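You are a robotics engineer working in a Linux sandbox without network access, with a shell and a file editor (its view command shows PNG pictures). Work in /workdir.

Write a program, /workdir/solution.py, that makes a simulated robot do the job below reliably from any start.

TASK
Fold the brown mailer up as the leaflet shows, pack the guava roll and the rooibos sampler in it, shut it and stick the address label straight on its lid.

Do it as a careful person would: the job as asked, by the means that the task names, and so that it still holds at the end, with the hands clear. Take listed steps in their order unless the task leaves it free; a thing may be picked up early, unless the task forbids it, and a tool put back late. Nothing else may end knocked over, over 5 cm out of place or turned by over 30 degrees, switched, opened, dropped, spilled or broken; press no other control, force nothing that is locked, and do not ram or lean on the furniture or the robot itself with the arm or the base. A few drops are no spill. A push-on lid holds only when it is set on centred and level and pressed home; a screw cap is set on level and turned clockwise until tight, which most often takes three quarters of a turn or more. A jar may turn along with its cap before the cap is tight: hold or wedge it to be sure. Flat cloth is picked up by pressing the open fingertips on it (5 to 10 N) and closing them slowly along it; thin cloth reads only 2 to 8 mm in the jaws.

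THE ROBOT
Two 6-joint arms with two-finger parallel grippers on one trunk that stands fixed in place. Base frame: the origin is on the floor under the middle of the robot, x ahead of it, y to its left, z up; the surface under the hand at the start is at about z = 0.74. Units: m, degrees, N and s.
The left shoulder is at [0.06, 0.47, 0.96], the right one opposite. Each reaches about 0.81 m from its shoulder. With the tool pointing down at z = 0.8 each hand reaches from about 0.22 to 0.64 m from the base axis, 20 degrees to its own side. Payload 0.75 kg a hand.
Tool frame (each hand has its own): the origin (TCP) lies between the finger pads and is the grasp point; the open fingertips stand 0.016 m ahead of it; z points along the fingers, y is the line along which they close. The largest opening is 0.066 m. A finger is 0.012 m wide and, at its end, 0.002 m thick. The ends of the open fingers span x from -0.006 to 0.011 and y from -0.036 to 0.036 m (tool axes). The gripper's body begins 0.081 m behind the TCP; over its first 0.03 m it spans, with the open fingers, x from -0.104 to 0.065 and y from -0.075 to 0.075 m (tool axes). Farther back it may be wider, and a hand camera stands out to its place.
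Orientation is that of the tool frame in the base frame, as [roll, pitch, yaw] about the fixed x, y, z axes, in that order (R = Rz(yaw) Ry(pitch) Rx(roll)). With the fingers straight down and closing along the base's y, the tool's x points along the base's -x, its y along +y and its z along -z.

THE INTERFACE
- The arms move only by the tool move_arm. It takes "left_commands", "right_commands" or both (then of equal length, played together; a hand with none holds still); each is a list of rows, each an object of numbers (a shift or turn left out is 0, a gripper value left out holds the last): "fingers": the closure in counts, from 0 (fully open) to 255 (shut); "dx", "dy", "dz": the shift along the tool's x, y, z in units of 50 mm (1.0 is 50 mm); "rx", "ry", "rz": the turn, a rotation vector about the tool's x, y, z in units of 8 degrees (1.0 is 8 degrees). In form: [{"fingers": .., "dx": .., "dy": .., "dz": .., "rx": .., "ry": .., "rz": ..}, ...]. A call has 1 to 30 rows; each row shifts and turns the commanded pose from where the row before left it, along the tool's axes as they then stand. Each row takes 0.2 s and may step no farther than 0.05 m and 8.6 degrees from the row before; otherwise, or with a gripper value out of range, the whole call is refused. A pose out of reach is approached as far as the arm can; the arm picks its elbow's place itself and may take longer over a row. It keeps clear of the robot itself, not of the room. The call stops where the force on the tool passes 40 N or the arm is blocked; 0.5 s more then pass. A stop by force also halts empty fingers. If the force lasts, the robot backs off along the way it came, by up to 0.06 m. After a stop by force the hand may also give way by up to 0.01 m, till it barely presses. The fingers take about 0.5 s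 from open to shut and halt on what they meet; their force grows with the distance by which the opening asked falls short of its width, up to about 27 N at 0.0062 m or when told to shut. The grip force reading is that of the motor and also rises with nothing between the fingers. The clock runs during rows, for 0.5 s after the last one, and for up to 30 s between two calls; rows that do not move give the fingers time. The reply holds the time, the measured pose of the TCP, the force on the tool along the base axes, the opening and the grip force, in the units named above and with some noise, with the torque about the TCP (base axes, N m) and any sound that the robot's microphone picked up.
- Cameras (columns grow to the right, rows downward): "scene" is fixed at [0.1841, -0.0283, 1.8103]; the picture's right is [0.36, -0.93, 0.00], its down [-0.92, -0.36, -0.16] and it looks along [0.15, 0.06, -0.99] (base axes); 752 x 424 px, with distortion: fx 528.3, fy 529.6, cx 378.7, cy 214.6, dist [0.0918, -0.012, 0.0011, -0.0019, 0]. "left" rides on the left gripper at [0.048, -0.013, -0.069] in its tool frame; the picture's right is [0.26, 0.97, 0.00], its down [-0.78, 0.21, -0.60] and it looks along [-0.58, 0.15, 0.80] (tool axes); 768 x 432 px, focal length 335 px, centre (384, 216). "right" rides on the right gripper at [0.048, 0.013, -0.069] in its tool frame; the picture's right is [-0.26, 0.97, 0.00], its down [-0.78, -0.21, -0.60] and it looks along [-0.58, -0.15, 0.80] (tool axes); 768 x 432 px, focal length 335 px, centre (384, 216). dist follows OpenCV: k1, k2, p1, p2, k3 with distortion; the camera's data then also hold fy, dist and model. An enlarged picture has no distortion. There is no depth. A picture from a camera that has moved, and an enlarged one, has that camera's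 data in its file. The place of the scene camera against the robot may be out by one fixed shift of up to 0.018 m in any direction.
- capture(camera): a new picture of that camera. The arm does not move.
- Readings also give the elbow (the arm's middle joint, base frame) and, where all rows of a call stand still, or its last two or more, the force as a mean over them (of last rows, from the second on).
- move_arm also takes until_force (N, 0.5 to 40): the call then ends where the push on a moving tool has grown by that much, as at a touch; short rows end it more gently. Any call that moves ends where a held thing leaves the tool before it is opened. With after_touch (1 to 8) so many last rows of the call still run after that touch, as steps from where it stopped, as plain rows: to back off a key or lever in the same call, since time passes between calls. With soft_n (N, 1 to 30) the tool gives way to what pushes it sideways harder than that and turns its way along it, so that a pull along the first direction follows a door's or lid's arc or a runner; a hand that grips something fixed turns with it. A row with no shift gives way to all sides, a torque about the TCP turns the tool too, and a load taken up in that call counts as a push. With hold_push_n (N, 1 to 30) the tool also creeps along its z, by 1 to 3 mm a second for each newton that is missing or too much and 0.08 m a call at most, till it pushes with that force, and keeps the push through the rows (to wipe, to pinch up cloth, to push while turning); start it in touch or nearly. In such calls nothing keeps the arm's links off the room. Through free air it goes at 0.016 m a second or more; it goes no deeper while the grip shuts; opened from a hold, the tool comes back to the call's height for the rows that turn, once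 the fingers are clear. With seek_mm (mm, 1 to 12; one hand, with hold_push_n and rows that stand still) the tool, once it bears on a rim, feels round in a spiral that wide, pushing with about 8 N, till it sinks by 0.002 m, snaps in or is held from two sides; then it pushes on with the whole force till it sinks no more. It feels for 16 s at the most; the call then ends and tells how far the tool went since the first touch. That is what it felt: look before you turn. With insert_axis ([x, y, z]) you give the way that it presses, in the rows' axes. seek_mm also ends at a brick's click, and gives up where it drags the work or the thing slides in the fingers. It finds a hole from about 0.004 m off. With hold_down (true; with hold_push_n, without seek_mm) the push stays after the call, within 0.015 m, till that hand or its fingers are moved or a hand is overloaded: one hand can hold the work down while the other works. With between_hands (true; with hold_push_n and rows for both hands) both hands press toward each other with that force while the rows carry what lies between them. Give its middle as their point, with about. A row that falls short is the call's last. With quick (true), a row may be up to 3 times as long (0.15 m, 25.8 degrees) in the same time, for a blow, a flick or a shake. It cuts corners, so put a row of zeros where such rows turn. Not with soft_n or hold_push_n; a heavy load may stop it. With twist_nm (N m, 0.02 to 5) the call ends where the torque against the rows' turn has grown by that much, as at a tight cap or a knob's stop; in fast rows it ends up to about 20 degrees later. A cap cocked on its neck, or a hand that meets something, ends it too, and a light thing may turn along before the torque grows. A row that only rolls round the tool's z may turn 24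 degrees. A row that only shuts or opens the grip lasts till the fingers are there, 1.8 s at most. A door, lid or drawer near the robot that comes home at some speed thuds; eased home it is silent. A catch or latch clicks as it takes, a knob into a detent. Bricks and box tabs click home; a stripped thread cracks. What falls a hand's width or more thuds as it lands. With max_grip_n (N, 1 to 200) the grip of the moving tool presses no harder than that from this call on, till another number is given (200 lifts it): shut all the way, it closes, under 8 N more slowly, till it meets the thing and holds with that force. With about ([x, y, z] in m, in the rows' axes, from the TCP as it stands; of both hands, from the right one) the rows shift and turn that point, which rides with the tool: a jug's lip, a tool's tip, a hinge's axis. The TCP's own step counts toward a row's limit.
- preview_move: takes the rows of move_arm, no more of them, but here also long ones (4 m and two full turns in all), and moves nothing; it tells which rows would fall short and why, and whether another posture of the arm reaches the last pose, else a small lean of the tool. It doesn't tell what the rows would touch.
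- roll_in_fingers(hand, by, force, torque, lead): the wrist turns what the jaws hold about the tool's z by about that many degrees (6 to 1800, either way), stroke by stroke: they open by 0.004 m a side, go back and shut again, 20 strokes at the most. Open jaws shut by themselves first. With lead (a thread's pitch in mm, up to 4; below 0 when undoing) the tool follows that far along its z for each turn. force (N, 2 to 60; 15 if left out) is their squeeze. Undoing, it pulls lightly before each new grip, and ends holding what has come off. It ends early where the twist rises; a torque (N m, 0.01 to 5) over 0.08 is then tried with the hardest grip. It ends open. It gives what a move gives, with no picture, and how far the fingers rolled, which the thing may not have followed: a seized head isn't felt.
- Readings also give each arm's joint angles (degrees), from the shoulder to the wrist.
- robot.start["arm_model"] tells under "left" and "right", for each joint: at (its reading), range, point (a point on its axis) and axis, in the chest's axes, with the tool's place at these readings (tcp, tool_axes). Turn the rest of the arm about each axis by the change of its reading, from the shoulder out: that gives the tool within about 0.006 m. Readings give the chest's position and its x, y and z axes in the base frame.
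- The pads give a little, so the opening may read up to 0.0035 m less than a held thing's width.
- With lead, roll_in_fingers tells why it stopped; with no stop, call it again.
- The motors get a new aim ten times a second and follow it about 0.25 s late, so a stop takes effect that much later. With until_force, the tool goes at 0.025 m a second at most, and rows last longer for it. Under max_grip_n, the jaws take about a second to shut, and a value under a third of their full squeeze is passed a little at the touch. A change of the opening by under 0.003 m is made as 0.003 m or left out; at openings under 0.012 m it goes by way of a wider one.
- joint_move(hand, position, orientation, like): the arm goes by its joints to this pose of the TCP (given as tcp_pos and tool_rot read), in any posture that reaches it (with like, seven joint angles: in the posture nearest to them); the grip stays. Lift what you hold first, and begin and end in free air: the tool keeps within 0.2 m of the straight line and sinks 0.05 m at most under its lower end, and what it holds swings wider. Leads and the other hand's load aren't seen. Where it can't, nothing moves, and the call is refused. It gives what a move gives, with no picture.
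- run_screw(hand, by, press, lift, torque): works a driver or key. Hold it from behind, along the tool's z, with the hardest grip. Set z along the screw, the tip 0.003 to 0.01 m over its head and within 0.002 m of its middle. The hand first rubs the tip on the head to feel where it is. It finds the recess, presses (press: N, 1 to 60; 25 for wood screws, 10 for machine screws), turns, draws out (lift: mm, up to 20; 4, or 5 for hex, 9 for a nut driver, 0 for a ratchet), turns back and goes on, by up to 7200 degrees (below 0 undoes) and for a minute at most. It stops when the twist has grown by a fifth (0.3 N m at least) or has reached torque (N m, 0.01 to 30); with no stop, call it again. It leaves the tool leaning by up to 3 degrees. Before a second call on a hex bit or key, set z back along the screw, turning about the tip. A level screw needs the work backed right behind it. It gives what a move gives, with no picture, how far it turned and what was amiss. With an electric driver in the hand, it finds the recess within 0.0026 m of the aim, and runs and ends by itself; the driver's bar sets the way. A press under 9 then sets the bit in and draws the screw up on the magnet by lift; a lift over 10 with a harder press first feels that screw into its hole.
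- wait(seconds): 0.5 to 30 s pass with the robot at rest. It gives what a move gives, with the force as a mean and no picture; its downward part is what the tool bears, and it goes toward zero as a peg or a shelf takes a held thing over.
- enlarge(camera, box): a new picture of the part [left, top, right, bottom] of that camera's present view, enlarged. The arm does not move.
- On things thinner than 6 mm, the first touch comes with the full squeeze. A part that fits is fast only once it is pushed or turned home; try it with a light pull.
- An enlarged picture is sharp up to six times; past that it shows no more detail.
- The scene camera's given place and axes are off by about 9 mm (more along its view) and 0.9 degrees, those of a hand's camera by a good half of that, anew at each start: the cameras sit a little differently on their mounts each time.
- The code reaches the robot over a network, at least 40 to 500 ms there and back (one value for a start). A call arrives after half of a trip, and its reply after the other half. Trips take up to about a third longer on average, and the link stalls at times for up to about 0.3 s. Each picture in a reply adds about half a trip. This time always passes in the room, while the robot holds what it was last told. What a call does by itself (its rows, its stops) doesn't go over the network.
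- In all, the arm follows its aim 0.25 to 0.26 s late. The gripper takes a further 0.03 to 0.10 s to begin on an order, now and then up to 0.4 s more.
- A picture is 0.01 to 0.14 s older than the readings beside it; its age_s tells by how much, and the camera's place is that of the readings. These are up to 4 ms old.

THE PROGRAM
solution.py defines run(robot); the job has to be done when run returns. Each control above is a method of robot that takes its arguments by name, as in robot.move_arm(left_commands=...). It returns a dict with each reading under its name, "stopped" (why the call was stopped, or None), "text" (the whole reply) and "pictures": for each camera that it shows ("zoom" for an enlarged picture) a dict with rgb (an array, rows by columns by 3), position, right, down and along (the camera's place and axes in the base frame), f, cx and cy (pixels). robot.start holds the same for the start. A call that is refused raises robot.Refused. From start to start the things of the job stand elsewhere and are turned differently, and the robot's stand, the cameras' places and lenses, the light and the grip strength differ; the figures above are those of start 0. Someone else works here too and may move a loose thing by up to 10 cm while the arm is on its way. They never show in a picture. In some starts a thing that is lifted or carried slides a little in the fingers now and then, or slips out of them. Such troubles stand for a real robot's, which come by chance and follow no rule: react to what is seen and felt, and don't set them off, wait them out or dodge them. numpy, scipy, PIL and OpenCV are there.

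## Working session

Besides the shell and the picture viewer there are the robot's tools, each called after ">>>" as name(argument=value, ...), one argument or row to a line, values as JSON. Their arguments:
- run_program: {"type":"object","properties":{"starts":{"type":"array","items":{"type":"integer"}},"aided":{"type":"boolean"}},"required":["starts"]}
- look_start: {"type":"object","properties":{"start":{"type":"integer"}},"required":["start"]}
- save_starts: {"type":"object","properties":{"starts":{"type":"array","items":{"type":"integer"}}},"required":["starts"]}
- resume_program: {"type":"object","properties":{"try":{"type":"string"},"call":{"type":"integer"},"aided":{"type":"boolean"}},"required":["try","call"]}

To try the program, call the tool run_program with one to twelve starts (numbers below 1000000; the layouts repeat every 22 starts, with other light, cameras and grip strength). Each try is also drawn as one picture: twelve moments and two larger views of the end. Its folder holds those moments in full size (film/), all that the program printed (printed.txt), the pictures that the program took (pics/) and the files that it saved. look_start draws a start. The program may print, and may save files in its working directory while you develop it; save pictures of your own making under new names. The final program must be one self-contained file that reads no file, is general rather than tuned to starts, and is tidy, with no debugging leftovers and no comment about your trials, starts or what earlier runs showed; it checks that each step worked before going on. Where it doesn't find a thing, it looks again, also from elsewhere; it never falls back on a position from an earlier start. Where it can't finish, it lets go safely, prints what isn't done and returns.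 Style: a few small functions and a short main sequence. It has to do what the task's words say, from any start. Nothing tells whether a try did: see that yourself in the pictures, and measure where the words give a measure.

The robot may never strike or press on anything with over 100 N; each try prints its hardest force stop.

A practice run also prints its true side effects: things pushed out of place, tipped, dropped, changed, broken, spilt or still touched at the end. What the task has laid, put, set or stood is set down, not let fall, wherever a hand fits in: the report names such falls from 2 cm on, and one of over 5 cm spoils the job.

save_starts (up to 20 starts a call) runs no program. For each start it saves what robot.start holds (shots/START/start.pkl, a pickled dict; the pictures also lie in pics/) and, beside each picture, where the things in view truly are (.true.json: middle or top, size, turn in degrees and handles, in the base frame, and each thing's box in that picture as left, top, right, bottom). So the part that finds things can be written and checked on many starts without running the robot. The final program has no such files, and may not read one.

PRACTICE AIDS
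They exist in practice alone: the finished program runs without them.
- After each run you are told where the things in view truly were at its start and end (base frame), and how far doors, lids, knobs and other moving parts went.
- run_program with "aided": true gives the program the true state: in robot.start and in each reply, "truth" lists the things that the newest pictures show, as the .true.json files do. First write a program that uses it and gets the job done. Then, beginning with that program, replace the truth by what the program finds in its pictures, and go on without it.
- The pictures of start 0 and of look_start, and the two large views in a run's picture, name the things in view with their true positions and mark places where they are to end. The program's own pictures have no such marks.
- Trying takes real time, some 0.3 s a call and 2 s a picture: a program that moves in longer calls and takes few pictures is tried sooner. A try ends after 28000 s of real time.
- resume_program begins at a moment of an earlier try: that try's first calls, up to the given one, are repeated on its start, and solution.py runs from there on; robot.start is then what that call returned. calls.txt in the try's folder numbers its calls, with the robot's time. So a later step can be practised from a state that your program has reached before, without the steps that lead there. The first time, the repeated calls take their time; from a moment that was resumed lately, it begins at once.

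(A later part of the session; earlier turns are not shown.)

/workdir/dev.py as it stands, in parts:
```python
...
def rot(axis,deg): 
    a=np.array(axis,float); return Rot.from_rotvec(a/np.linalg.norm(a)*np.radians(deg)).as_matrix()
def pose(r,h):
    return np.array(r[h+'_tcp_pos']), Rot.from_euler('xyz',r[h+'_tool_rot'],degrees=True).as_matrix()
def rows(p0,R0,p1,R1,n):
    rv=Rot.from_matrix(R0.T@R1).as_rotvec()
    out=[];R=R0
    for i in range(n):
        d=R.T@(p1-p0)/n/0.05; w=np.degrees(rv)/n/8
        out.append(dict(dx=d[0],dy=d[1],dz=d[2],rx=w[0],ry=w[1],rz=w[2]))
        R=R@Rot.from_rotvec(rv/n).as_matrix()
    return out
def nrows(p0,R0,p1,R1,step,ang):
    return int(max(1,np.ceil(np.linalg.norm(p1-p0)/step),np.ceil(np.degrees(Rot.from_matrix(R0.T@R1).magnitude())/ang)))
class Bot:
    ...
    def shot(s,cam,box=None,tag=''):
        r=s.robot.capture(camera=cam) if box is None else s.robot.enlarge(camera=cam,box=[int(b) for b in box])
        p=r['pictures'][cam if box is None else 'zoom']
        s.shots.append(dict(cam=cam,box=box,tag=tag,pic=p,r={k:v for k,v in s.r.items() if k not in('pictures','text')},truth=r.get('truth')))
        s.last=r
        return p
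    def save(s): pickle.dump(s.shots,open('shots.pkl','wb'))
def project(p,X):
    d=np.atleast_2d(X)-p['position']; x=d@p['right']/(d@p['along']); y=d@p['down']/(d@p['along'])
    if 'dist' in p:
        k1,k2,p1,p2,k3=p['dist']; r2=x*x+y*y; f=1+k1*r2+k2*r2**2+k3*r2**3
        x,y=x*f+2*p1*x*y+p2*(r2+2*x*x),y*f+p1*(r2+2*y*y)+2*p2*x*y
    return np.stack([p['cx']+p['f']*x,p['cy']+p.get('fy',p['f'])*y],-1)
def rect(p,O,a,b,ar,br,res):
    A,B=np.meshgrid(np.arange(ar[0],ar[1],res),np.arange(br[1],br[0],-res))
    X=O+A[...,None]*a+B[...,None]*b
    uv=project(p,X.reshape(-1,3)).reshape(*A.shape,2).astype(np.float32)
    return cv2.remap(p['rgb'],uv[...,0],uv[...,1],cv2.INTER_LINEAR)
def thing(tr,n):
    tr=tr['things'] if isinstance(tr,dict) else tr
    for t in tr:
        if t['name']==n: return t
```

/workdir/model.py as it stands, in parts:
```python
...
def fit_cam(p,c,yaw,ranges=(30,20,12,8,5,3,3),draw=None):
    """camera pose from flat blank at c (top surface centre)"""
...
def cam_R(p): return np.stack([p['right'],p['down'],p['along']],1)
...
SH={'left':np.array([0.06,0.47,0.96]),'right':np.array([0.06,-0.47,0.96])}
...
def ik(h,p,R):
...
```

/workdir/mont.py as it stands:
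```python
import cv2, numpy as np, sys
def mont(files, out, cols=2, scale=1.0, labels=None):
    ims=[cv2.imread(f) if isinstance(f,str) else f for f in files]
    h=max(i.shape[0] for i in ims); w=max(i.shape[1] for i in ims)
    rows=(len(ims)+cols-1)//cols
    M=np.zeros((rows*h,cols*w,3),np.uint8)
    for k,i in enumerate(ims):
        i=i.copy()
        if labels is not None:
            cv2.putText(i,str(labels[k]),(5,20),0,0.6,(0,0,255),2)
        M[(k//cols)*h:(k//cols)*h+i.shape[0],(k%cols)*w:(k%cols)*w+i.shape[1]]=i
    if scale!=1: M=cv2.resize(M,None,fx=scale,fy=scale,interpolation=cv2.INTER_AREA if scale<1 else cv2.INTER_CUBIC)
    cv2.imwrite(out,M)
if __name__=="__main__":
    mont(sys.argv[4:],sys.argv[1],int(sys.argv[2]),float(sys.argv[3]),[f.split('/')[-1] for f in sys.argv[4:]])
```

```bash
cd /workdir; cat > calib1.py <<'E'
from dev import *
from model import *
import warnings; warnings.simplefilter('ignore')
def true_pose(tr):
    ref={'':(0,0),' back wall':(0,86.1),' front wall':(0,-86.1),' lid':(0,170.6),' tuck flap':(0,251.2)}
    for s,n in((1,'right'),(-1,'left')):
        ref.update({f' {n} outer wall':(s*123,0),f' {n} wall top':(s*155.8,0),f' {n} inner wall':(s*188.1,0),f' {n} back ear':(s*114.9,84.6),f' {n} front ear':(s*114.8,-84.6),f' {n} lid wing':(s*103.9,171.3)})
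    A=[];B=[]
    for k,v in ref.items():
        t=thing(tr,'brown mailer'+k)
        if t: A.append(np.array(v)/1000); B.append(t['centre'][:2])
    A=np.array(A)@[1,1j];B=np.array(B)@[1,1j]
    z=np.sum((B-B.mean())*np.conj(A-A.mean())); z/=abs(z); c=B.mean()-z*A.mean()
    return np.array([c.real,c.imag,0.743]),np.degrees(np.angle(z))
if __name__=='__main__':
  for run in('005_start21','005_start16'):
    S=pickle.load(open(f'runs/{run}/shots.pkl','rb'))
    tr=sum([s['truth'] for s in S],[]); c,yaw=true_pose(tr); print(c,yaw)
    out=[]
    for s in S[1:]:
        p=s['pic']; h=s['cam']
        q,n,e=fit_cam(p,c,yaw,ranges=(45,35,30,20,12,8,5,3,3))
        dR=cam_R(q)@cam_R(p).T; tp,tR=pose(s['r'],h); tip=q['position']+dR@(tp-p['position'])
        print(h[0],n,round(e,2),np.round(Rot.from_matrix(dR).as_rotvec(degrees=True),1),np.round((tip-tp)*1000,0),'cmd',np.round((tp-s['tag'][1])*1000,0),np.round(Rot.from_matrix(tR@s['tag'][2].T).as_rotvec(degrees=True),1)) if run=='005_start21' and len(out)%3==0 else 0
        out.append(dict(h=h,n=n,e=e,q=np.array(s['r'][h+'_joint angles']),q0=s['tag'][0],tp=tp,tR=tR,cp=p['position'],cR=cam_R(p),fp=q['position'],fR=cam_R(q),cmd=s['tag'][1:],F=s['r'][h+'_mean force']))
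    pickle.dump(out,open(f'runs/{run}/fits.pkl','wb'))
E
python3 calib1.py
```

```text
[ 0.32510552 -0.01298741  0.743     ] -91.29039576851605
r 198 0.12 [-0.2 -1.4  3.6] [ 1. -9. -0.] cmd [-0. -0.  6.] [ 0.5  0.1 -0.2]
r 201 0.32 [-1.1 -2.2  2.8] [-2.  7.  4.] cmd [ 1. -2.  4.] [ 0.4 -0.5 -0.1]
r 100 0.23 [-0.5 -1.5  3.2] [5. 5. 1.] cmd [ 59.  76. -29.] [ 23.  -20.  114.6]
r 105 0.33 [-0.6 -1.7  3.2] [4. 6. 1.] cmd [ 62. -14.  46.] [ 29.8 -63.1 163.9]
r 122 0.12 [-1.3 -2.2  3.1] [-8.  0.  1.] cmd [ 3. -1.  3.] [ 1.3 -0.3 -0.1]
r 159 0.34 [-1.1 -1.6  3.2] [3. 6. 3.] cmd [-29.  67.  48.] [  0.3 -17.6 106.4]
r 108 0.14 [-0.8 -2.1  2.8] [ 6. -1. -1.] cmd [-31.  95.  14.] [ -2.5  27.4 -54.9]
r 170 0.36 [-0.3 -2.6  3.1] [-8. -4. -1.] cmd [  2.  -3. -17.] [-1.7  0.6 -0.1]
r 136 0.15 [-1.1 -2.   2.8] [-7.  2.  2.] cmd [ -3.   1. -16.] [-1.4  1.2  0. ]
r 205 0.12 [-1.3 -2.8  2.5] [-10.   4.   1.] cmd [ 0. -2. 15.] [ 1.  -1.1  0.1]
r 118 0.12 [-0.9 -2.1  3. ] [6. 0. 1.] cmd [ 45. 116. -14.] [ 13.1 -44.4  73. ]
r 167 0.1 [ 0.5 -2.2  2.3] [-5. -9. -6.] cmd [ 3.  5. 12.] [ 1.1 -1.5 -0.3]
l 129 0.17 [ 2.  -3.2 -2.8] [-4. -3. -1.] cmd [1. 2. 2.] [ 0.3 -0.4  0.3]
l 182 0.15 [ 3.1 -3.6 -2.2] [ 4. -4.  1.] cmd [ 0. -0.  3.] [ 0.2 -0.4 -0. ]
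l 213 0.16 [ 2.  -2.5 -4.5] [-3. -1. -2.] cmd [1. 3. 2.] [-0.2 -0.6 -0.2]
l 142 0.2 [ 1.4 -3.2 -4.3] [-4. -2. -6.] cmd [ 3. -2.  4.] [-0.4 -1.2 -0.1]
l 152 0.23 [ 2.9 -3.6 -3.9] [ 5. -5.  1.] cmd [-1.  1.  1.] [-0.1 -0.7  0.2]
l 170 0.18 [ 1.4 -2.6 -5. ] [ 0. -5. -1.] cmd [  1.   1. -11.] [ 0.9  0.  -0.3]
l 155 0.13 [ 1.9 -3.2 -4.3] [ 3. -6.  3.] cmd [ 2.  1. -4.] [ 0.6 -0.  -0. ]
l 143 0.12 [ 1.2 -3.4 -4.2] [-3. -8.  2.] cmd [-1.  4. -1.] [ 0.3 -0.5 -0.2]
l 107 0.14 [ 2.8 -3.  -2.6] [ 1. -8.  1.] cmd [-1.  1.  2.] [ 0.1 -0.3 -0.2]
l 150 0.27 [ 2.9 -2.8 -3.3] [ -1.   1. -12.] cmd [-3. -0.  1.] [ 0.2 -0.1 -0.7]
l 114 0.23 [ 2.6 -2.8 -4.5] [-3. -4. -4.] cmd [-3. -4. 16.] [-2.6 -1.4  0.2]
l 162 0.14 [ 1.9 -4.  -2.6] [ 3. -7.  0.] cmd [ 3. -4.  0.] [ 0.  -0.4 -0.2]
[ 0.31734311 -0.00499217  0.743     ] -88.58568353002045
```

```bash
cd /workdir; cat > calib2.py <<'E'
from dev import *
from model import *
from scipy.optimize import least_squares
np.set_printoptions(suppress=True,linewidth=200,precision=2)
def fk(h,q):
    """q: 6 readings deg -> joint points, axes, tcp, R"""
    sg=1 if h=='right' else -1
    az=sg*q[0]; R=rot([0,0,1],az); pts=[SH[h]]; ax=[np.array([0,0,1.])*sg]
    p=SH[h]; pts.append(p); ax.append(R[:,1]); R=R@rot([0,1,0],q[1]); p=p+R@[0.05955,0,0.3]
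    pts.append(p); ax.append(R[:,1]); R=R@rot([0,1,0],q[2]-90); 
    pts.append(p); ax.append(R[:,0]*sg); R=R@rot([1,0,0],sg*q[3]); p=p+R@[0.3,0,0]
    pts.append(p); ax.append(R[:,1]); R=R@rot([0,1,0],q[4])
    pts.append(p); ax.append(R[:,0]*sg); R=R@rot([1,0,0],sg*q[5]); t=p+R@[0.1997,0,0]
    return np.array(pts),np.array(ax),t,R@np.array([[0,0,1],[0,1,0],[-1,0,0]])
def grav(h,q):
    pts,ax,t,R=fk(h,q); z=R[:,2]
    ms=[(1,0.79,(pts[1]+pts[2])/2),(2,0.32,pts[2]+(pts[4]-pts[2])*0.35),(3,0.41,pts[2]+(pts[4]-pts[2])*0.83),(4,0.115,pts[4]+z*0.047),(5,0.6,pts[4]+z*0.11-R[:,0]*0.025)]
    return np.array([sum(np.cross(c-pts[j],[0,0,-9.81*m])@ax[j] for k,m,c in ms if k>=j) for j in range(6)])
if __name__=='__main__':
  for run in('005_start21','005_start16'):
   F=pickle.load(open(f'runs/{run}/fits.pkl','rb'))
   for h in('right','left'):
    D=[f for f in F if f['h']==h and f['n']>70 and f['e']<0.45]
    for f in D: 
        f['q6']=f['q'][[0,1,3,4,5,6]]; f['dq']=np.sign(f['q6']-f['q0'][[0,1,3,4,5,6]]); f['k']=fk(h,f['q6']); f['g']=grav(h,f['q6'])
    print(run,h,len(D),'fk err',np.abs([f['k'][2]-f['tp'] for f in D]).max()*1000,max(Rot.from_matrix(f['k'][3]@f['tR'].T).magnitude()*57.3 for f in D))
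    def design(f,parts):
        pts,ax,t,R=f['k']; c=f['cp']; Jc=np.vstack([np.cross(ax,c-pts).T,ax.T])*np.pi/180
        cols=[]
        for p in parts:
            if p=='he': cols+= [np.vstack([R*1e-3,np.zeros((3,3))]),np.vstack([np.zeros((3,3)),R*np.pi/180])]
            if p=='off': cols.append(Jc)
            if p=='sag': cols.append(Jc*f['g'])
            if p=='sgn': cols.append(Jc*np.tanh(f['g']/0.05))
            if p=='dir': cols.append(Jc*f['dq'])
            if p=='gain': cols.append(Jc*(f['q6']-np.mean([g['q6'] for g in D],0))/57.3)
            if p=='bt': cols.append(np.vstack([np.eye(3)*1e-3,np.zeros((3,3))]))
            if p=='br': cols.append(np.vstack([np.cross(np.eye(3),c-t).T,np.eye(3)])*np.pi/180)
        return np.hstack(cols)
    W=np.array([1000]*3+[57.3*4]*3)
    for parts in(['he','bt','br'],['he','off'],['he','off','bt'],['he','off','bt','sag'],['he','off','bt','dir'],['he','off','bt','gain'],['he','off','bt','sgn'],['he','off','bt','sag','dir','gain']):
        A=np.vstack([design(f,parts)*W[:,None] for f in D]); y=np.hstack([np.r_[f['fp']-f['cp'],Rot.from_matrix(f['fR']@f['cR'].T).as_rotvec()]*W for f in D])
        x=np.linalg.solve(A.T@A+np.eye(A.shape[1])*0.01,A.T@y); r=(y-A@x).reshape(-1,6)
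        print('  ',parts,'rms mm',r[:,:3].std(0),'deg',r[:,3:].std(0)/4, x if len(parts) in(2,7) else '')
E
python3 calib2.py
```

```text
005_start21 right 35 fk err 0.7696619488980483 0.1867001760043861
   ['he', 'bt', 'br'] rms mm [0.94 1.27 1.36] deg [0.18 0.17 0.24] 
   ['he', 'off'] rms mm [0.58 0.85 0.58] deg [0.13 0.12 0.07] [ 8.54 -2.45 -2.91 -0.07 -0.61 -0.23  0.43  0.19 -0.03 -1.17 -0.32 -2.28]
   ['he', 'off', 'bt'] rms mm [0.54 0.85 0.59] deg [0.12 0.11 0.07] 
   ['he', 'off', 'bt', 'sag'] rms mm [0.54 0.77 0.45] deg [0.14 0.12 0.07] 
   ['he', 'off', 'bt', 'dir'] rms mm [0.54 0.84 0.56] deg [0.13 0.11 0.07] 
   ['he', 'off', 'bt', 'gain'] rms mm [0.54 0.75 0.53] deg [0.13 0.12 0.08] 
   ['he', 'off', 'bt', 'sgn'] rms mm [0.57 0.84 0.57] deg [0.13 0.1  0.07] 
   ['he', 'off', 'bt', 'sag', 'dir', 'gain'] rms mm [0.52 0.73 0.45] deg [0.13 0.12 0.08] 
005_start21 left 35 fk err 0.6740970702408811 0.19516452930416459
   ['he', 'bt', 'br'] rms mm [3.06 2.03 3.52] deg [0.46 0.4  0.75] 
   ['he', 'off'] rms mm [0.93 1.06 0.66] deg [0.17 0.14 0.11] [-0.62 -3.54  0.2   0.02 -0.34  0.27  1.38  0.48 -0.66 -3.83  0.02 -0.9 ]
   ['he', 'off', 'bt'] rms mm [0.66 0.88 0.5 ] deg [0.15 0.12 0.08] 
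   ['he', 'off', 'bt', 'sag'] rms mm [0.65 0.88 0.48] deg [0.14 0.11 0.08] 
   ['he', 'off', 'bt', 'dir'] rms mm [0.66 0.88 0.46] deg [0.15 0.12 0.08] 
   ['he', 'off', 'bt', 'gain'] rms mm [0.66 0.88 0.47] deg [0.15 0.12 0.08] 
   ['he', 'off', 'bt', 'sgn'] rms mm [0.67 0.87 0.49] deg [0.15 0.11 0.08] 
   ['he', 'off', 'bt', 'sag', 'dir', 'gain'] rms mm [0.65 0.87 0.46] deg [0.14 0.12 0.08] 
005_start16 right 35 fk err 0.727617489555521 0.20204381464161109
   ['he', 'bt', 'br'] rms mm [1.89 1.72 1.46] deg [0.49 0.79 0.86] 
   ['he', 'off'] rms mm [1.12 1.05 0.92] deg [0.11 0.18 0.13] [ 7.41 -1.23 -3.92 -0.73 -0.32 -1.88 -0.72 -1.01  1.41  2.64 -1.84 -1.25]
   ['he', 'off', 'bt'] rms mm [0.95 0.78 0.84] deg [0.12 0.17 0.13] 
   ['he', 'off', 'bt', 'sag'] rms mm [0.96 0.78 0.79] deg [0.1  0.16 0.13] 
   ['he', 'off', 'bt', 'dir'] rms mm [0.95 0.77 0.82] deg [0.12 0.17 0.13] 
   ['he', 'off', 'bt', 'gain'] rms mm [0.94 0.74 0.86] deg [0.11 0.16 0.13] 
   ['he', 'off', 'bt', 'sgn'] rms mm [0.96 0.8  0.84] deg [0.11 0.16 0.13] 
   ['he', 'off', 'bt', 'sag', 'dir', 'gain'] rms mm [0.94 0.72 0.65] deg [0.11 0.16 0.13] 
005_start16 left 35 fk err 0.6434828842738494 0.20224558386603741
   ['he', 'bt', 'br'] rms mm [0.97 0.74 0.91] deg [0.18 0.18 0.18] 
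   ['he', 'off'] rms mm [1.01 0.75 0.74] deg [0.18 0.16 0.13] [ 5.71  4.97 -0.92  0.    0.37 -0.99 -0.17  0.03 -0.18  0.37  0.48 -2.79]
   ['he', 'off', 'bt'] rms mm [1.   0.74 0.74] deg [0.17 0.16 0.13] 
   ['he', 'off', 'bt', 'sag'] rms mm [1.   0.69 0.66] deg [0.14 0.17 0.13] 
   ['he', 'off', 'bt', 'dir'] rms mm [0.97 0.75 0.72] deg [0.16 0.17 0.12] 
   ['he', 'off', 'bt', 'gain'] rms mm [0.98 0.69 0.66] deg [0.14 0.17 0.11] 
   ['he', 'off', 'bt', 'sgn'] rms mm [1.   0.75 0.74] deg [0.17 0.16 0.13] 
   ['he', 'off', 'bt', 'sag', 'dir', 'gain'] rms mm [0.97 0.69 0.65] deg [0.13 0.17 0.11] 
```

```bash
cd /workdir; python3 - <<'E'
from calib2 import *
F=pickle.load(open('runs/005_start21/fits.pkl','rb'))
for f in F[35:]:
    h=f['h']; k=ik(h,*f['cmd']); k2=ik(h,f['tp'],f['tR']); q=f['q'][[0,1,3,4,5,6]]
    print(np.round((f['tp']-f['cmd'][0])*1000),np.round(k2[0]-k[0],1),'dq',np.round(q-f['q0'][[0,1,3,4,5,6]]),'q',np.round(q),f['F'])
E
grep -c . runs/005_start21/printed.txt; head runs/005_start21/printed.txt
```

```text
[-1.  4. -0.] [ 0.2 -0.7  1.2  0.  -0.5  0.8] dq [ 59.  64. -29.  56. -37. -61.] q [ 35.  35.  90.  57.  53. -84.] [-11.58, 8.24, 2.39]
[1. 2. 2.] [ 0.  -0.4  0.5  0.5 -0.1 -0.3] dq [ 18.  10. -40. -58.  22.  27.] q [ 54.  45.  50.  -2.  74. -57.] [-13.62, 19.5, -3.35]
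[3. 1. 0.] [ 0.1 -0.   0.1  0.8  0.  -0.3] dq [ 21.  -5.  27. -19. -31. 151.] q [ 75.  40.  77. -20.  43.  94.] [-2.83, 13.56, 1.91]
[ -4.   1. -13.] [-0.4  0.6  1.1  0.7 -0.3 -0.2] dq [-21.  -2. -15.  17.  15.  44.] q [ 54.  37.  62.  -3.  58. 138.] [-0.36, -0.3, -2.41]
[ 0. -0.  3.] [-0.1  0.1 -0.8  0.5  0.6 -0.1] dq [ -0.   3. -15.   0.  10.  -1.] q [ 53.  40.  47.  -3.  68. 137.] [-15.39, 19.41, -6.13]
[1. 1. 1.] [ 0.  -0.3  0.1  0.4 -0.2 -0.4] dq [  -7.   -6.   40.   48.   -9. -186.] q [ 47.  34.  87.  45.  59. -49.] [-10.52, 10.99, 1.43]
[ 3.  2. -9.] [ 0.6  1.5 -0.6 -0.8  0.4  1.1] dq [ -9. -25.  20. -47. -18. -16.] q [ 38.   9. 107.  -2.  40. -64.] [11.39, -9.42, -0.52]
[1. 3. 2.] [ 0.3 -0.6  0.5  0.2 -0.3  0.4] dq [ 3.  7. -2. 14. 14. 10.] q [ 41.  15. 105.  12.  55. -55.] [-9.32, 8.71, -0.84]
[-0.  2.  2.] [-0.2 -0.4  0.4  0.7 -0.  -0.6] dq [ 23.  15. -29.  -7.   9. 124.] q [63. 31. 76.  5. 64. 70.] [-6.3, 14.29, -1.33]
[1. 2. 1.] [-0.1 -0.4  0.5  0.7 -0.2 -0.4] dq [ 1.  1. -2. -0.  2.  2.] q [65. 32. 74.  4. 65. 71.] [-7.29, 16.62, -2.36]
[ 3. -2.  4.] [-0.1 -0.5 -0.3  0.4 -0.5  0. ] dq [-19.  -1.  24.  44.  -8. -62.] q [46. 31. 98. 48. 57.  9.] [1.13, -2.39, 3.73]
[-1.  2.  3.] [ 0.1 -0.6  0.3  0.2  0.2 -0.1] dq [-17.   7. -15.  -4.  13. -88.] q [ 28.  38.  83.  44.  70. -79.] [-6.82, 3.29, 2.4]
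[ 3. -0. -7.] [ 0.   1.2 -0.3  0.3 -0.4  0. ] dq [  8. -30.  28. -19. -15.  85.] q [ 36.   7. 111.  24.  56.   6.] [10.9, -7.34, -2.5]
[-1.  1.  1.] [-0.3 -0.6  0.6  0.9 -0.4 -0.9] dq [ 21.   1.  -7. -26.  -2. 123.] q [ 57.   8. 103.  -2.  54. 129.] [-6.41, 11.24, -2.93]
[ 2. -2. -7.] [-0.2  1.6 -0.8  0.8  0.2 -0.7] dq [ 0. -2.  4.  0. -0.  0.] q [ 58.   6. 107.  -2.  54. 129.] [8.25, -11.41, 0.21]
[-1. -0.  2.] [-0.1 -0.6  0.6  0.  -0.5 -0.1] dq [ -23.   43.  -44.   54.   22. -220.] q [ 34.  49.  63.  52.  76. -91.] [-16.54, 11.23, 1.84]
[  1.   1. -11.] [-0.1  1.6 -0.2  0.7 -0.7 -0.2] dq [ 19. -24.  39. -50. -24.  99.] q [ 53.  25. 103.   2.  52.   8.] [8.32, -9.91, -5.24]
[-0. -0. -8.] [-0.   1.3 -0.3 -0.  -0.1  0.5] dq [ -3. -15.  17.   3. -19.   8.] q [ 51.  10. 120.   5.  33.  17.] [8.3, -10.51, -3.44]
[-0.  4. -8.] [0.2 0.9 0.4 0.2 0.1 0.2] dq [  6. -10.   0. -12.  13.  29.] q [ 57.   0. 120.  -7.  45.  46.] [0.42, 0.35, -8.58]
[ 2.  1. -4.] [ 0.2  0.7 -0.1  0.3 -0.2  0.1] dq [ 1. -4.  2. -0.  2.  1.] q [ 57.  -4. 121.  -7.  47.  47.] [7.46, -9.88, -1.88]
[-2. -1.  3.] [-0.1 -0.7  0.6 -0.2 -0.4 -0.1] dq [ -28.   38.  -51.   41.   33. -143.] q [ 30.  34.  70.  34.  80. -96.] [-16.3, 8.31, -2.12]
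[-0.  0. -2.] [-0.1  0.2  0.   0.2  0.   0. ] dq [ 12.  -6.   4. -34.  -3.  83.] q [ 42.  28.  74.   0.  77. -14.] [-9.97, 9.63, -4.24]
[-1.  4. -1.] [-0.1 -0.7  1.5  0.8 -0.6 -0.4] dq [ 28.   6.   5. -17. -27.  25.] q [ 70.  34.  79. -17.  50.  12.] [-4.94, 14.0, 1.46]
[-0. -2. -7.] [-0.4  1.3 -0.3  0.4 -0.4 -0.6] dq [-19. -19.  29.  17.   7. -31.] q [ 50.  15. 108.   0.  57. -20.] [8.08, -10.28, -4.21]
[ -4.   1. -12.] [-0.5  1.5  0.3  0.4 -0.4 -0.7] dq [-3. -0. -1.  0.  2. -3.] q [ 48.  15. 107.   0.  59. -22.] [-1.15, 0.42, -7.9]
[-1.  1.  2.] [-0.1 -0.5  0.6  0.3 -0.2  0.1] dq [ -1.  25. -55.   0.  22.  39.] q [46. 40. 53.  0. 82. 16.] [-15.58, 16.66, -5.0]
[-0.  2.  1.] [-0.  -0.8  1.3  0.5 -0.7  0.1] dq [  1.   8.  -2.  14.  -7. -88.] q [ 47.  48.  50.  14.  75. -72.] [-14.79, 16.11, -1.62]
[ 2.  0. -6.] [ 0.1  1.1 -0.2  0.5 -0.2 -0. ] dq [  8. -45.  71. -21. -36. 120.] q [ 55.   3. 121.  -7.  39.  48.] [8.27, -9.79, -3.68]
[-3. -0.  1.] [-0.3 -0.4  0.3  0.3  0.3  0.2] dq [-25.  44. -63.  50.  48.  91.] q [ 30.  47.  59.  43.  86. 140.] [-16.59, 9.84, 0.83]
[1. 1. 1.] [ 0.1 -0.2 -0.1  0.3  0.1 -0. ] dq [ 1.  4. -9.  0.  2.  4.] q [ 31.  51.  50.  43.  88. 143.] [-20.9, 12.37, -0.73]
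[  4.   2. -16.] [ 0.3  1.9 -0.1  0.5 -0.   0.5] dq [ 34. -27.  33. -38. -31. -10.] q [ 65.  24.  83.   6.  57. 134.] [8.11, -16.35, 0.06]
[-3. -4. 16.] [-0.1 -2.5  1.4 -3.3 -0.5  2.4] dq [ -34.   -8.   28.   40.  -20. -120.] q [ 31.  17. 111.  46.  37.  14.] [1.27, -1.98, 4.14]
[ 32.  48. -15.] [  10.7   -5.6   12.4  -12.5  -17.6 -317. ] dq [ 31.  -3.   1. -73. -19. 160.] q [ 62.  14. 112. -27.  19. 174.] [-3.97, 11.15, 0.52]
[ 3. -4.  0.] [ 0.   1.2 -2.4  0.4  1.  -0.2] dq [  2.  37. -65.  27.  49. -83.] q [64. 50. 47. -1. 67. 92.] [-10.89, 23.08, -1.69]
[ 3. -4.  0.] [ 0.   1.5 -2.8  0.4  1.2  0.2] dq [ 0.  3. -7. -0.  3.  0.] q [64. 53. 40. -1. 71. 92.] [-11.8, 25.17, -2.17]
0
```

```bash
cd /workdir
python3 - <<'E'
from dev import *
from mont import mont
S=pickle.load(open('runs/005_start21/shots.pkl','rb'))
ims=[]
for h in('right','left'):
    A=np.stack([s['pic']['rgb'] for s in S if s['cam']==h]).astype(np.float32)
    m=np.percentile(A,70,axis=0); m=(255*(m/255)**0.5).astype(np.uint8)
    ims.append(cv2.resize(m[40:300,150:620],None,fx=2,fy=2,interpolation=cv2.INTER_CUBIC)[...,::-1])
mont(ims,'v/a.png',1)
S=pickle.load(open('runs/004_start11/shots.pkl','rb'))
for k in(12,14):
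    s=S[k]; tp,tR=pose(s['r'],'right')
    ims.append(rect(s['pic'],tp,tR[:,2],tR[:,1] if k==12 else tR[:,0],(-0.22,0.04),(-0.12,0.12),0.0004)[...,::-1])
mont([(255*(i/255)**0.6).astype(np.uint8) for i in ims[2:]],'v/b.png',2)
E
```

```text
(no output)
```

View /workdir/v/a.png

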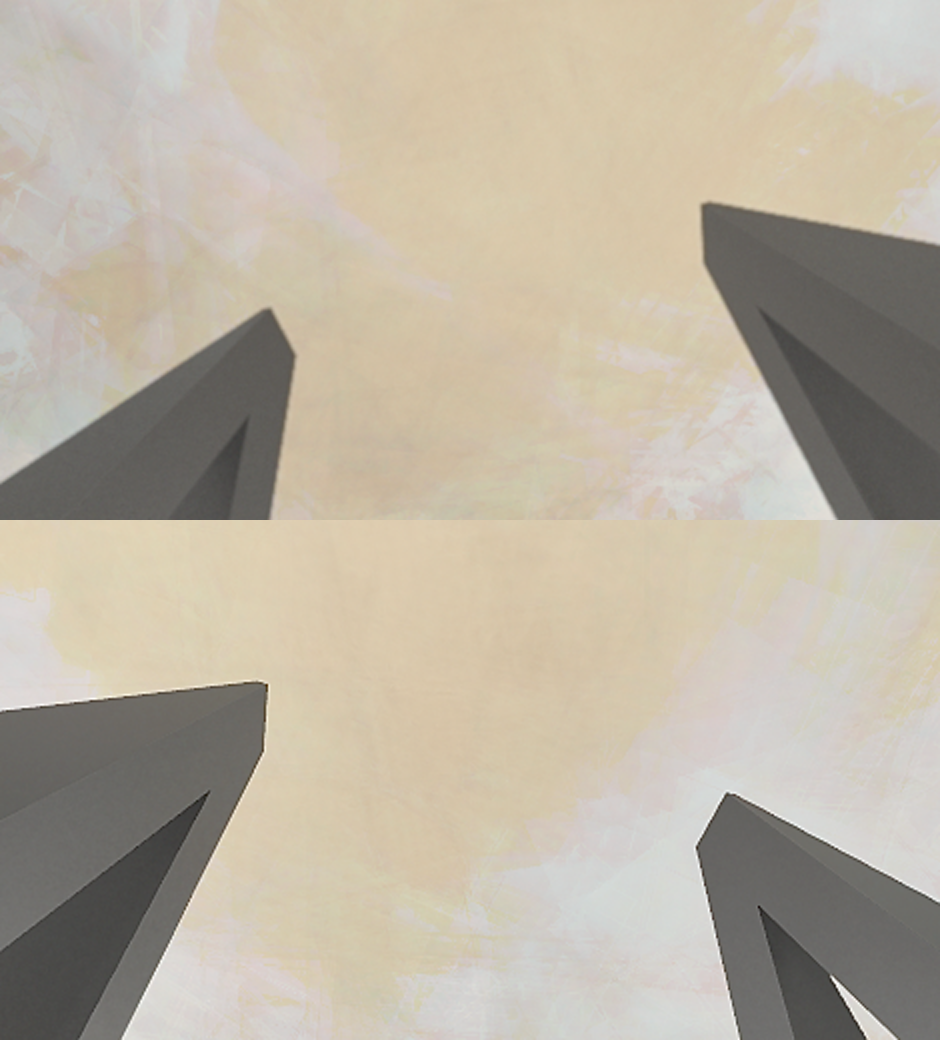

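View /workdir/v/b.png

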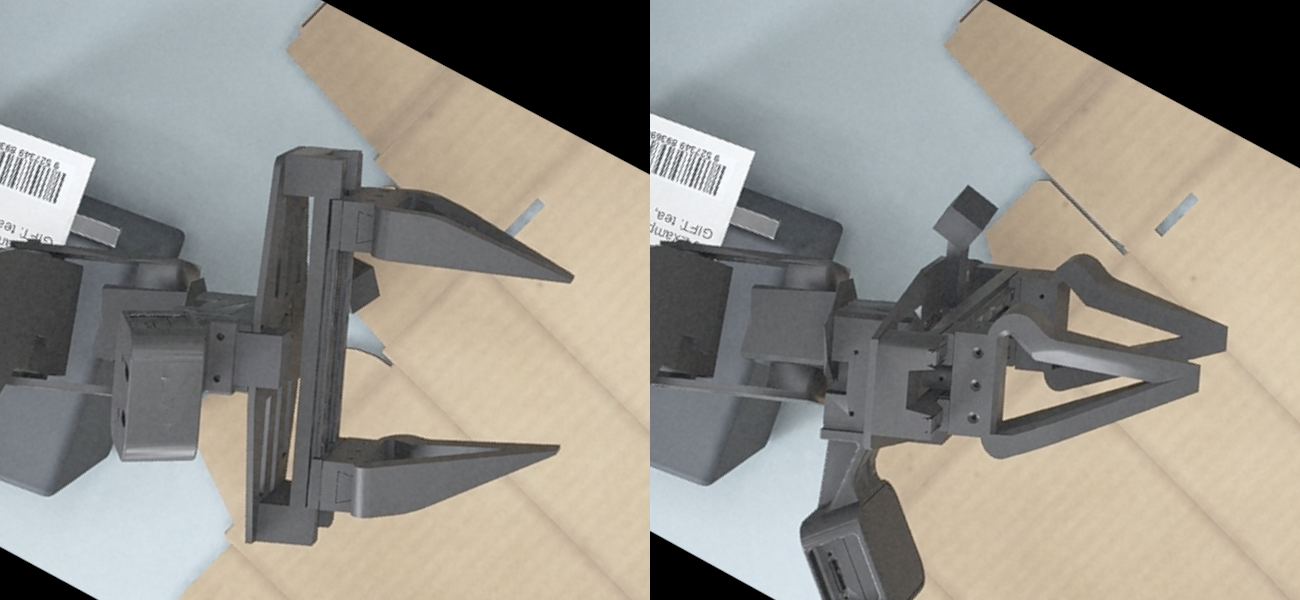

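```bash
cd /workdir; cat > calib3.py <<'E'
from calib2 import *
def fitarm(F,h,tips=None):
    D=[f for f in F if f['h']==h and f['n']>70 and f['e']<0.45]
    cp=np.mean([f['tR'].T@(f['cp']-f['tp']) for f in D],0); cR=Rot.from_matrix([f['tR'].T@f['cR'] for f in D]).mean().as_matrix()
    def parts(x): return cp+x[:3]*1e-3, Rot.from_rotvec(x[3:6],degrees=True).as_matrix()@cR, x[6:12], x[12:15]*1e-3
    def res(x):
        p,R,d,bt=parts(x); r=[]
        for f in D:
            _,_,t,T=fk(h,f['q'][[0,1,3,4,5,6]]+d)
            r+=[(t+bt+T@p-f['fp'])*1000,Rot.from_matrix(T@R@f['fR'].T).as_rotvec(degrees=True)*4]
        if tips is not None:
            cam=dict(position=p,right=R[:,0],down=R[:,1],along=R[:,2],f=335.3,cx=384,cy=216)
            r.append((project(cam,TIPS)-tips).ravel()*3)
        return np.hstack(r+[x[:3]/5,x[3:6]/0.5,x[6:12]/2,x[12:]/2])
    s=least_squares(res,np.zeros(15)); return parts(s.x),s
TIPS=np.array([[0.006,-0.033,0.016],[-0.006,-0.033,0.016],[0.006,0.033,0.016],[-0.006,0.033,0.016]])
if __name__=='__main__':
    F=pickle.load(open('runs/005_start21/fits.pkl','rb'))
    T={'right':np.array([(285,194),(297.5,217.5),(501,142),(502.5,171.5)]),'left':np.array([(283.5,122),(281.5,155.5),(514,177),(498.3,203.5)])}
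    out={}
    for h in T:
        (p,R,d,bt),s=fitarm(F,h); print(h,s.x,np.sqrt(np.mean(s.fun**2)))
        for (a,b),y in zip(T[h],[-.033,-.033,.033,.033]):
            ray=R@[(a-384)/335.3,(b-216)/335.3,1]; print((p+ray*(y-p[1])/ray[1])*1000)
        out[h]=(p,R,d,bt)
    pickle.dump(out,open('cal21.pkl','wb'))
E
python3 calib3.py
```

```text
right [ 8.61 -1.87 -2.75 -0.05 -0.68 -0.12  0.33  0.28 -0.1  -1.13 -0.36 -2.45 -0.85  0.18  0.51] 0.6180536949961357
[  8.35 -33.    15.36]
[ -1.29 -33.    15.4 ]
[ 9.84 33.   13.6 ]
[ 0.1  33.   13.76]
left [-0.63 -3.27 -0.01  0.08 -0.41  0.11  1.14  0.23  0.05 -3.83 -0.29 -1.29 -0.22 -3.51  1.16] 0.6253678390111462
[  9.11 -33.    15.33]
[ -1.4  -33.    16.42]
[ 9.29 33.   15.62]
[-0.61 33.   15.92]
```

```bash
cd /workdir
cat > lab.py <<'E'
from dev import *
from model import ik
from calib2 import fk
from calib1 import true_pose
np.set_printoptions(suppress=True,linewidth=200,precision=1)
A=lambda *a: np.array(a,float)
def unit(v): v=np.array(v,float); return v/np.linalg.norm(v)
def qik(h,p,R):
    k=ik(h,p,R)
    if k is None: raise ValueError(('reach',h,p))
    q=k[0].copy(); sg=1 if h=='right' else -1
    q[[0,3,5]]*=sg; return q
def frame(z,x):
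    """tool axes from pointing direction z and rough camera side x"""
    z=unit(z); y=unit(np.cross(z,x)); return np.stack([np.cross(y,z),y,z],1)
def aim(az,tilt):
    """direction tilted from straight down toward azimuth az (0=+u, 90=+v)"""
    a,t=np.radians([az,tilt]); return A(np.cos(a)*np.sin(t),np.sin(a)*np.sin(t),-np.cos(t))
TIP=A(4.2,0,15.5)
SHORT={'right':'R','left':'L','front':'f','back':'b','outer':'o','inner':'i','wall':'W','ear':'E','top':'T','lid':'Lid','wing':'G','tuck':'Tuck','flap':''}
class Lab(Bot):
    def __init__(s,robot,cal,box=None):
        super().__init__(robot); s.cal=cal
        c,yaw=box or true_pose(robot.start['truth']); s.O=A(c[0],c[1],0.74); s.M=rot([0,0,1],yaw); s.off={h:TIP for h in cal}; s.fing={h:0 for h in cal}
    def true(s,h):
        _,_,d,bt=s.cal[h]; _,_,t,R=fk(h,np.array(s.r[h+'_joint angles'])[[0,1,3,4,5,6]]+d)
        _,_,t0,R0=fk(h,np.array(s.r[h+'_joint angles'])[[0,1,3,4,5,6]]); tp,tR=pose(s.r,h)
        return t+bt+tp-t0,R
    def tip(s,h,off=None):
        t,R=s.true(h); return s.M.T@(t+R@(s.off[h] if off is None else off)/1000-s.O)*1000
    def toread(s,h,p,R):
        R=s.M@R; t=s.O+s.M@np.array(p,float)/1000-R@s.off[h]/1000
        q=qik(h,t-s.cal[h][3],R)-s.cal[h][2]; _,_,t,R=fk(h,q); return t,R
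    def path(s,step=30,ang=7,fingers=None,tag=None,**t):
        """t[h]= list of (tip mm, R in box frame)"""
        kw={k:t.pop(k) for k in list(t) if k not in('left','right')}
        t={h:(v if isinstance(v,list) else [v]) for h,v in t.items()}
        R={h:[] for h in t}; cur=dict(s.cmd)
        for i in range(max(map(len,t.values()))):
            nx={h:s.toread(h,*t[h][min(i,len(t[h])-1)]) for h in t}
            n=max(nrows(*cur[h],*nx[h],step/1000,ang) for h in t)
            for h in t: R[h]+=rows(*cur[h],*nx[h],n); cur[h]=nx[h]
        if fingers is not None:
            for h in R: R[h][0]['fingers']=fingers
        n=len(R[h])
        for k in range(0,n,30):
            s.r=s.robot.move_arm(**{h+'_commands':R[h][k:k+30] for h in R},**kw)
            if s.r['stopped']:
                print('STOP',s.r['stopped'])
                for h in t: cur[h]=pose(s.r,h)
                break
        s.cmd=cur
        if tag is not None: s.say(tag,*t)
    def grip(s,h,f,**kw):
        s.r=s.robot.move_arm(**{h+'_commands':[{'fingers':f}]},**kw)
    def angles(s):
        o={}
        for t in s.r.get('truth',[]):
            if 'now' in t and t['name'].startswith('brown') and abs(t['now'])>0.4: o[''.join(SHORT[w] for w in t['name'].split()[2:])]=round(t['now'])
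        return o
    def say(s,tag,*hs):
        m=thing(s.r.get('truth',[]),'brown mailer')
        b=(str(np.round(s.M.T@(np.array(m['centre'])-s.O)*1000))+f" y{m['yaw']:.0f} t{m['tilt']}") if m else ''
        print(f"[{s.r['time']:.0f}] {tag}",*[f"{h[0]} {s.tip(h)} F{np.round(s.M.T@s.r[h+'_wrist_force'])}" for h in hs],b,' '.join(f'{k}={v}' for k,v in s.angles().items()))
    def zoom(s,c=(0,40,30),w=520):
        p=s.robot.start['pictures'].get('scene') or pickle.load(open('/workdir/shots/21/start.pkl','rb'))['pictures']['scene']
        X=s.O+s.M@np.array(c)/1000; q=project(p,X)[0]; w=w/1000*p['f']/np.linalg.norm(X-p['position']); h=w*424/752
        s.shot('scene',[q[0]-w/2,q[1]-h/2,q[0]+w/2,q[1]+h/2]); s.r={**s.r,'truth':s.last.get('truth',[])}
E
cat > solution.py <<'E'
import sys; sys.path.insert(0,'/workdir')
from lab import *
def run(robot):
    b=Lab(robot,pickle.load(open('/workdir/cal21.pkl','rb')))
    RL=frame(aim(0,25),[0,-1,0]); 
    RR=frame(aim(180,45),[0,-1,0])
    b.path(left=([-40,0,100],RL),right=([240,0,100],RR),fingers=255,tag='above')
    b.zoom()
    b.path(left=([-40,0,20],RL),right=([230,0,20],RR),tag='near')
    for z in (10,5,0,-5,-10):
        b.path(left=([-40,0,z],RL),right=([230,0,max(z,-5)],RR),tag=f'z{z}')
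    b.shot('right')
    for u in (222,216,210,204):
        b.path(right=([u,0,-3],RR),tag=f'u{u}')
    b.shot('right')
    for u,z in ((204,4),(204,10),(202,16),(198,24),(190,35)):
        b.path(right=([u,0,z],RR),tag=f'u{u} z{z}')
    b.shot('right'); b.zoom()
    b.save()
E
```

```text
(no output)
```

>>> run_program(
  starts=[21],
  aided=true,
)

```text
start 21: the program ran to its end; ended at 20 s after 21 calls; force stops 15, the hardest at 84 N; side effects: parcel label feed is still touched; picture: runs/006_start21/film.png
truly, at the start (base frame, m): brown mailer middle [0.325, -0.013, 0.741], turned -91.0 degrees; guava roll middle [0.374, 0.287, 0.748], turned 177.0 degrees; brown mailer inside top [0.329, -0.013, 0.743], turned -91.0 degrees; rooibos sampler middle [0.407, 0.42, 0.749], turned 110.0 degrees; address label middle [0.282, -0.319, 0.815], turned -119.0 degrees; brown mailer right outer wall middle [0.322, -0.136, 0.741], turned to -0.0 degrees (shut 90.0, open 0.0); brown mailer back wall middle [0.411, -0.015, 0.741], turned to -0.0 degrees (shut 90.0, open 0.0); brown mailer right back ear middle [0.407, -0.13, 0.741], turned to 0.0 degrees (shut 90.0, open 0.0); brown mailer right wall top middle [0.322, -0.169, 0.741], turned to 0.0 degrees (shut 90.0, open 0.0); brown mailer front wall middle [0.239, -0.011, 0.741], turned to 0.0 degrees (shut 90.0, open 0.0); brown mailer right front ear middle [0.238, -0.126, 0.741], turned to -0.0 degrees (shut 90.0, open 0.0); brown mailer right inner wall middle [0.321, -0.201, 0.741], turned to 0.0 degrees (shut 90.0, open 0.0); brown mailer right lid wing middle [0.494, -0.12, 0.741], turned to 0.0 degrees (shut 90.0, open 0.0); brown mailer lid middle [0.496, -0.017, 0.741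], turned to -0.0 degrees (shut 90.0, open 0.0); brown mailer left outer wall middle [0.328, 0.11, 0.741], turned to -0.0 degrees (shut 90.0, open 0.0); brown mailer left back ear middle [0.412, 0.1, 0.741], turned to 0.0 degrees (shut 90.0, open 0.0)
truly, at the end (base frame, m): brown mailer middle [0.325, -0.013, 0.741], turned -91.0 degrees; guava roll middle [0.374, 0.287, 0.748], turned 177.0 degrees; brown mailer inside top [0.329, -0.013, 0.743], turned -91.0 degrees; rooibos sampler middle [0.407, 0.42, 0.749], turned 110.0 degrees; address label middle [0.282, -0.319, 0.815], turned -119.0 degrees; brown mailer left outer wall middle [0.328, 0.11, 0.741], turned to -0.0 degrees (shut 90.0, open 0.0); brown mailer right inner wall middle [0.321, -0.201, 0.741], turned to 0.0 degrees (shut 90.0, open 0.0); label feeder middle [0.319, -0.34, 0.777], turned -119.0 degrees; brown mailer back wall middle [0.411, -0.015, 0.741], turned to -0.0 degrees (shut 90.0, open 0.0); brown mailer front wall middle [0.239, -0.011, 0.741], turned to 0.0 degrees (shut 90.0, open 0.0); brown mailer left back ear middle [0.412, 0.1, 0.741], turned to 0.0 degrees (shut 90.0, open 0.0); brown mailer left wall top middle [0.329, 0.143, 0.741], turned to 0.0 degrees (shut 90.0, open 0.0); brown mailer left front ear middle [0.243, 0.104, 0.741], turned to -0.0 degrees (shut 90.0, open 0.0); brown mailer right wall top middle [0.322, -0.169, 0.741], turned to 0.0 degrees (shut 90.0, open 0.0); brown mailer left inner wall middle [0.329, 0.175, 0.741], turned to 0.0 degrees (shut 90.0, open 0.0); brown mailer right outer wall middle [0.322, -0.136, 0.741], turned to -0.0 degrees (shut 90.0, open 0.0)
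truly, parts that move: brown mailer right outer wall turns from 90 (shut) to 0 (open) degrees: -0 at the start, -0 to -0 on the way, -0 at the end; brown mailer back wall turns from 90 (shut) to 0 (open) degrees: -0 at the start, -0 to -0 on the way, -0 at the end; brown mailer right back ear turns from 90 (shut) to 0 (open) degrees: 0 at the start, 0 to 0 on the way, 0 at the end; brown mailer right wall top turns from 90 (shut) to 0 (open) degrees: 0 at the start, 0 to 0 on the way, 0 at the end; brown mailer front wall turns from 90 (shut) to 0 (open) degrees: 0 at the start, 0 to 0 on the way, 0 at the end; brown mailer right front ear turns from 90 (shut) to 0 (open) degrees: -0 at the start, -0 to -0 on the way, -0 at the end; brown mailer right inner wall turns from 90 (shut) to 0 (open) degrees: 0 at the start, 0 to 0 on the way, 0 at the end; brown mailer right lid wing turns from 90 (shut) to 0 (open) degrees: 0 at the start, 0 to 0 on the way, 0 at the end
42.1   0.5  30.6] F[ 4.  3. -4.] r [230.1  16.2  71. ] F[ 1. -2.  6.] [-0. -0.  1.] y-91 t0 
STOP stopped in row 3 (right hand): the force on the tool passed its limit at 52 N (the readings are from after the stop); the commanded pose is now the measured one
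[10] z-10 l [-43.6  -1.2  23.7] F[-3. -2. -4.] r [230.1  18.5  71.5] F[ 1. -1.  7.] [-0. -0.  1.] y-91 t0 
STOP stopped in row 3 (right hand): the force on the tool passed its limit at 55 N (the readings are from after the stop); the commanded pose is now the measured one
[11] u222 r [230.1  20.7  72.2] F[-0. -2.  7.] [-0. -0.  1.] y-91 t0 
STOP stopped in row 3 (right hand): the force on the tool passed its limit at 59 N (the readings are from after the stop); the commanded pose is now the measured one
[12] u216 r [230.   21.2  72.2] F[-0. -4.  5.] [-0. -0.  1.] y-91 t0 
STOP stopped in row 3 (right hand): the force on the tool passed its limit at 53 N (the readings are from after the stop); the commanded pose is now the measured one
[13] u210 r [229.6  23.4  72.1] F[1. 2. 1.] [-0. -0.  1.] y-91 t0 
STOP stopped in row 3 (right hand): the force on the tool passed its limit at 60 N (the readings are from after the stop); the commanded pose is now the measured one
[14] u204 r [229.9  25.7  72. ] F[1. 1. 6.] [-0. -0.  1.] y-91 t0 
STOP stopped in row 3 (right hand): the force on the tool passed its limit at 53 N (the readings are from after the stop); the commanded pose is now the measured one
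[15] u204 z4 r [230.1  26.5  71.6] F[ 0. -1.  3.] [-0. -0.  1.] y-91 t0 
STOP stopped in row 3 (right hand): the force on the tool passed its limit at 57 N (the readings are from after the stop); the commanded pose is now the measured one
[16] u204 z10 r [230.3  27.7  71.3] F[ 1. -1.  5.] [-0. -0.  1.] y-91 t0 
STOP stopped in row 3 (right hand): the force on the tool passed its limit at 61 N (the readings are from after the stop); the commanded pose is now the measured one
[17] u202 z16 r [229.9  27.1  70.2] F[ 1.  3. -0.] [-0. -0.  1.] y-91 t0 
STOP stopped in row 3 (right hand): the force on the tool passed its limit at 54 N (the readings are from after the stop); the commanded pose is now the measured one
[18] u198 z24 r [229.6  28.4  69.7] F[0. 0. 3.] [-0. -0.  1.] y-91 t0 
STOP stopped in row 2 (right hand): the force on the tool passed its limit at 52 N (the readings are from after the stop); the commanded pose is now the measured one
[20] u190 z35 r [229.   29.2  68.8] F[-1.  2.  1.] [-0. -0.  1.] y-91 t0
```

```bash
cd /workdir; sed -i "s/                print('STOP',s.r\['stopped'\])\n                for h in t/XX/" lab.py; python3 - <<'E'
s=open('/workdir/lab.py').read()
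s=s.replace("""                for h in t: cur[h]=pose(s.r,h)
""","""                if 'passed its limit' in s.r['stopped'] or 'blocked' in s.r['stopped']: s.say('abort',*t); s.zoom(); s.save(); raise SystemExit
                for h in t: cur[h]=pose(s.r,h)
""")
open('/workdir/lab.py','w').write(s)
E
cat > solution.py <<'E'
import sys; sys.path.insert(0,'/workdir')
from lab import *
def run(robot):
    b=Lab(robot,pickle.load(open('/workdir/cal21.pkl','rb')))
    RR=frame(aim(180,25),[0,-1,0]); 
    RL=frame(aim(0,45),[0,-1,0])
    b.path(right=([40,0,100],RR),left=([-240,0,100],RL),fingers=255,tag='above')
    b.zoom()
    b.path(right=([40,0,20],RR),left=([-230,0,20],RL),tag='near')
    for z in (10,5,0,-5,-10):
        b.path(right=([40,0,z],RR),left=([-230,0,max(z,-5)],RL),tag=f'z{z}')
    b.shot('left')
    for u in (222,216,210,204):
        b.path(left=([-u,0,-3],RL),tag=f'u{u}')
    b.shot('left')
    for u,z in ((204,4),(204,10),(202,16),(198,24),(190,35)):
        b.path(left=([-u,0,z],RL),tag=f'u{u} z{z}')
    b.shot('left'); b.zoom()
    b.save()
E
```

```text
(no output)
```

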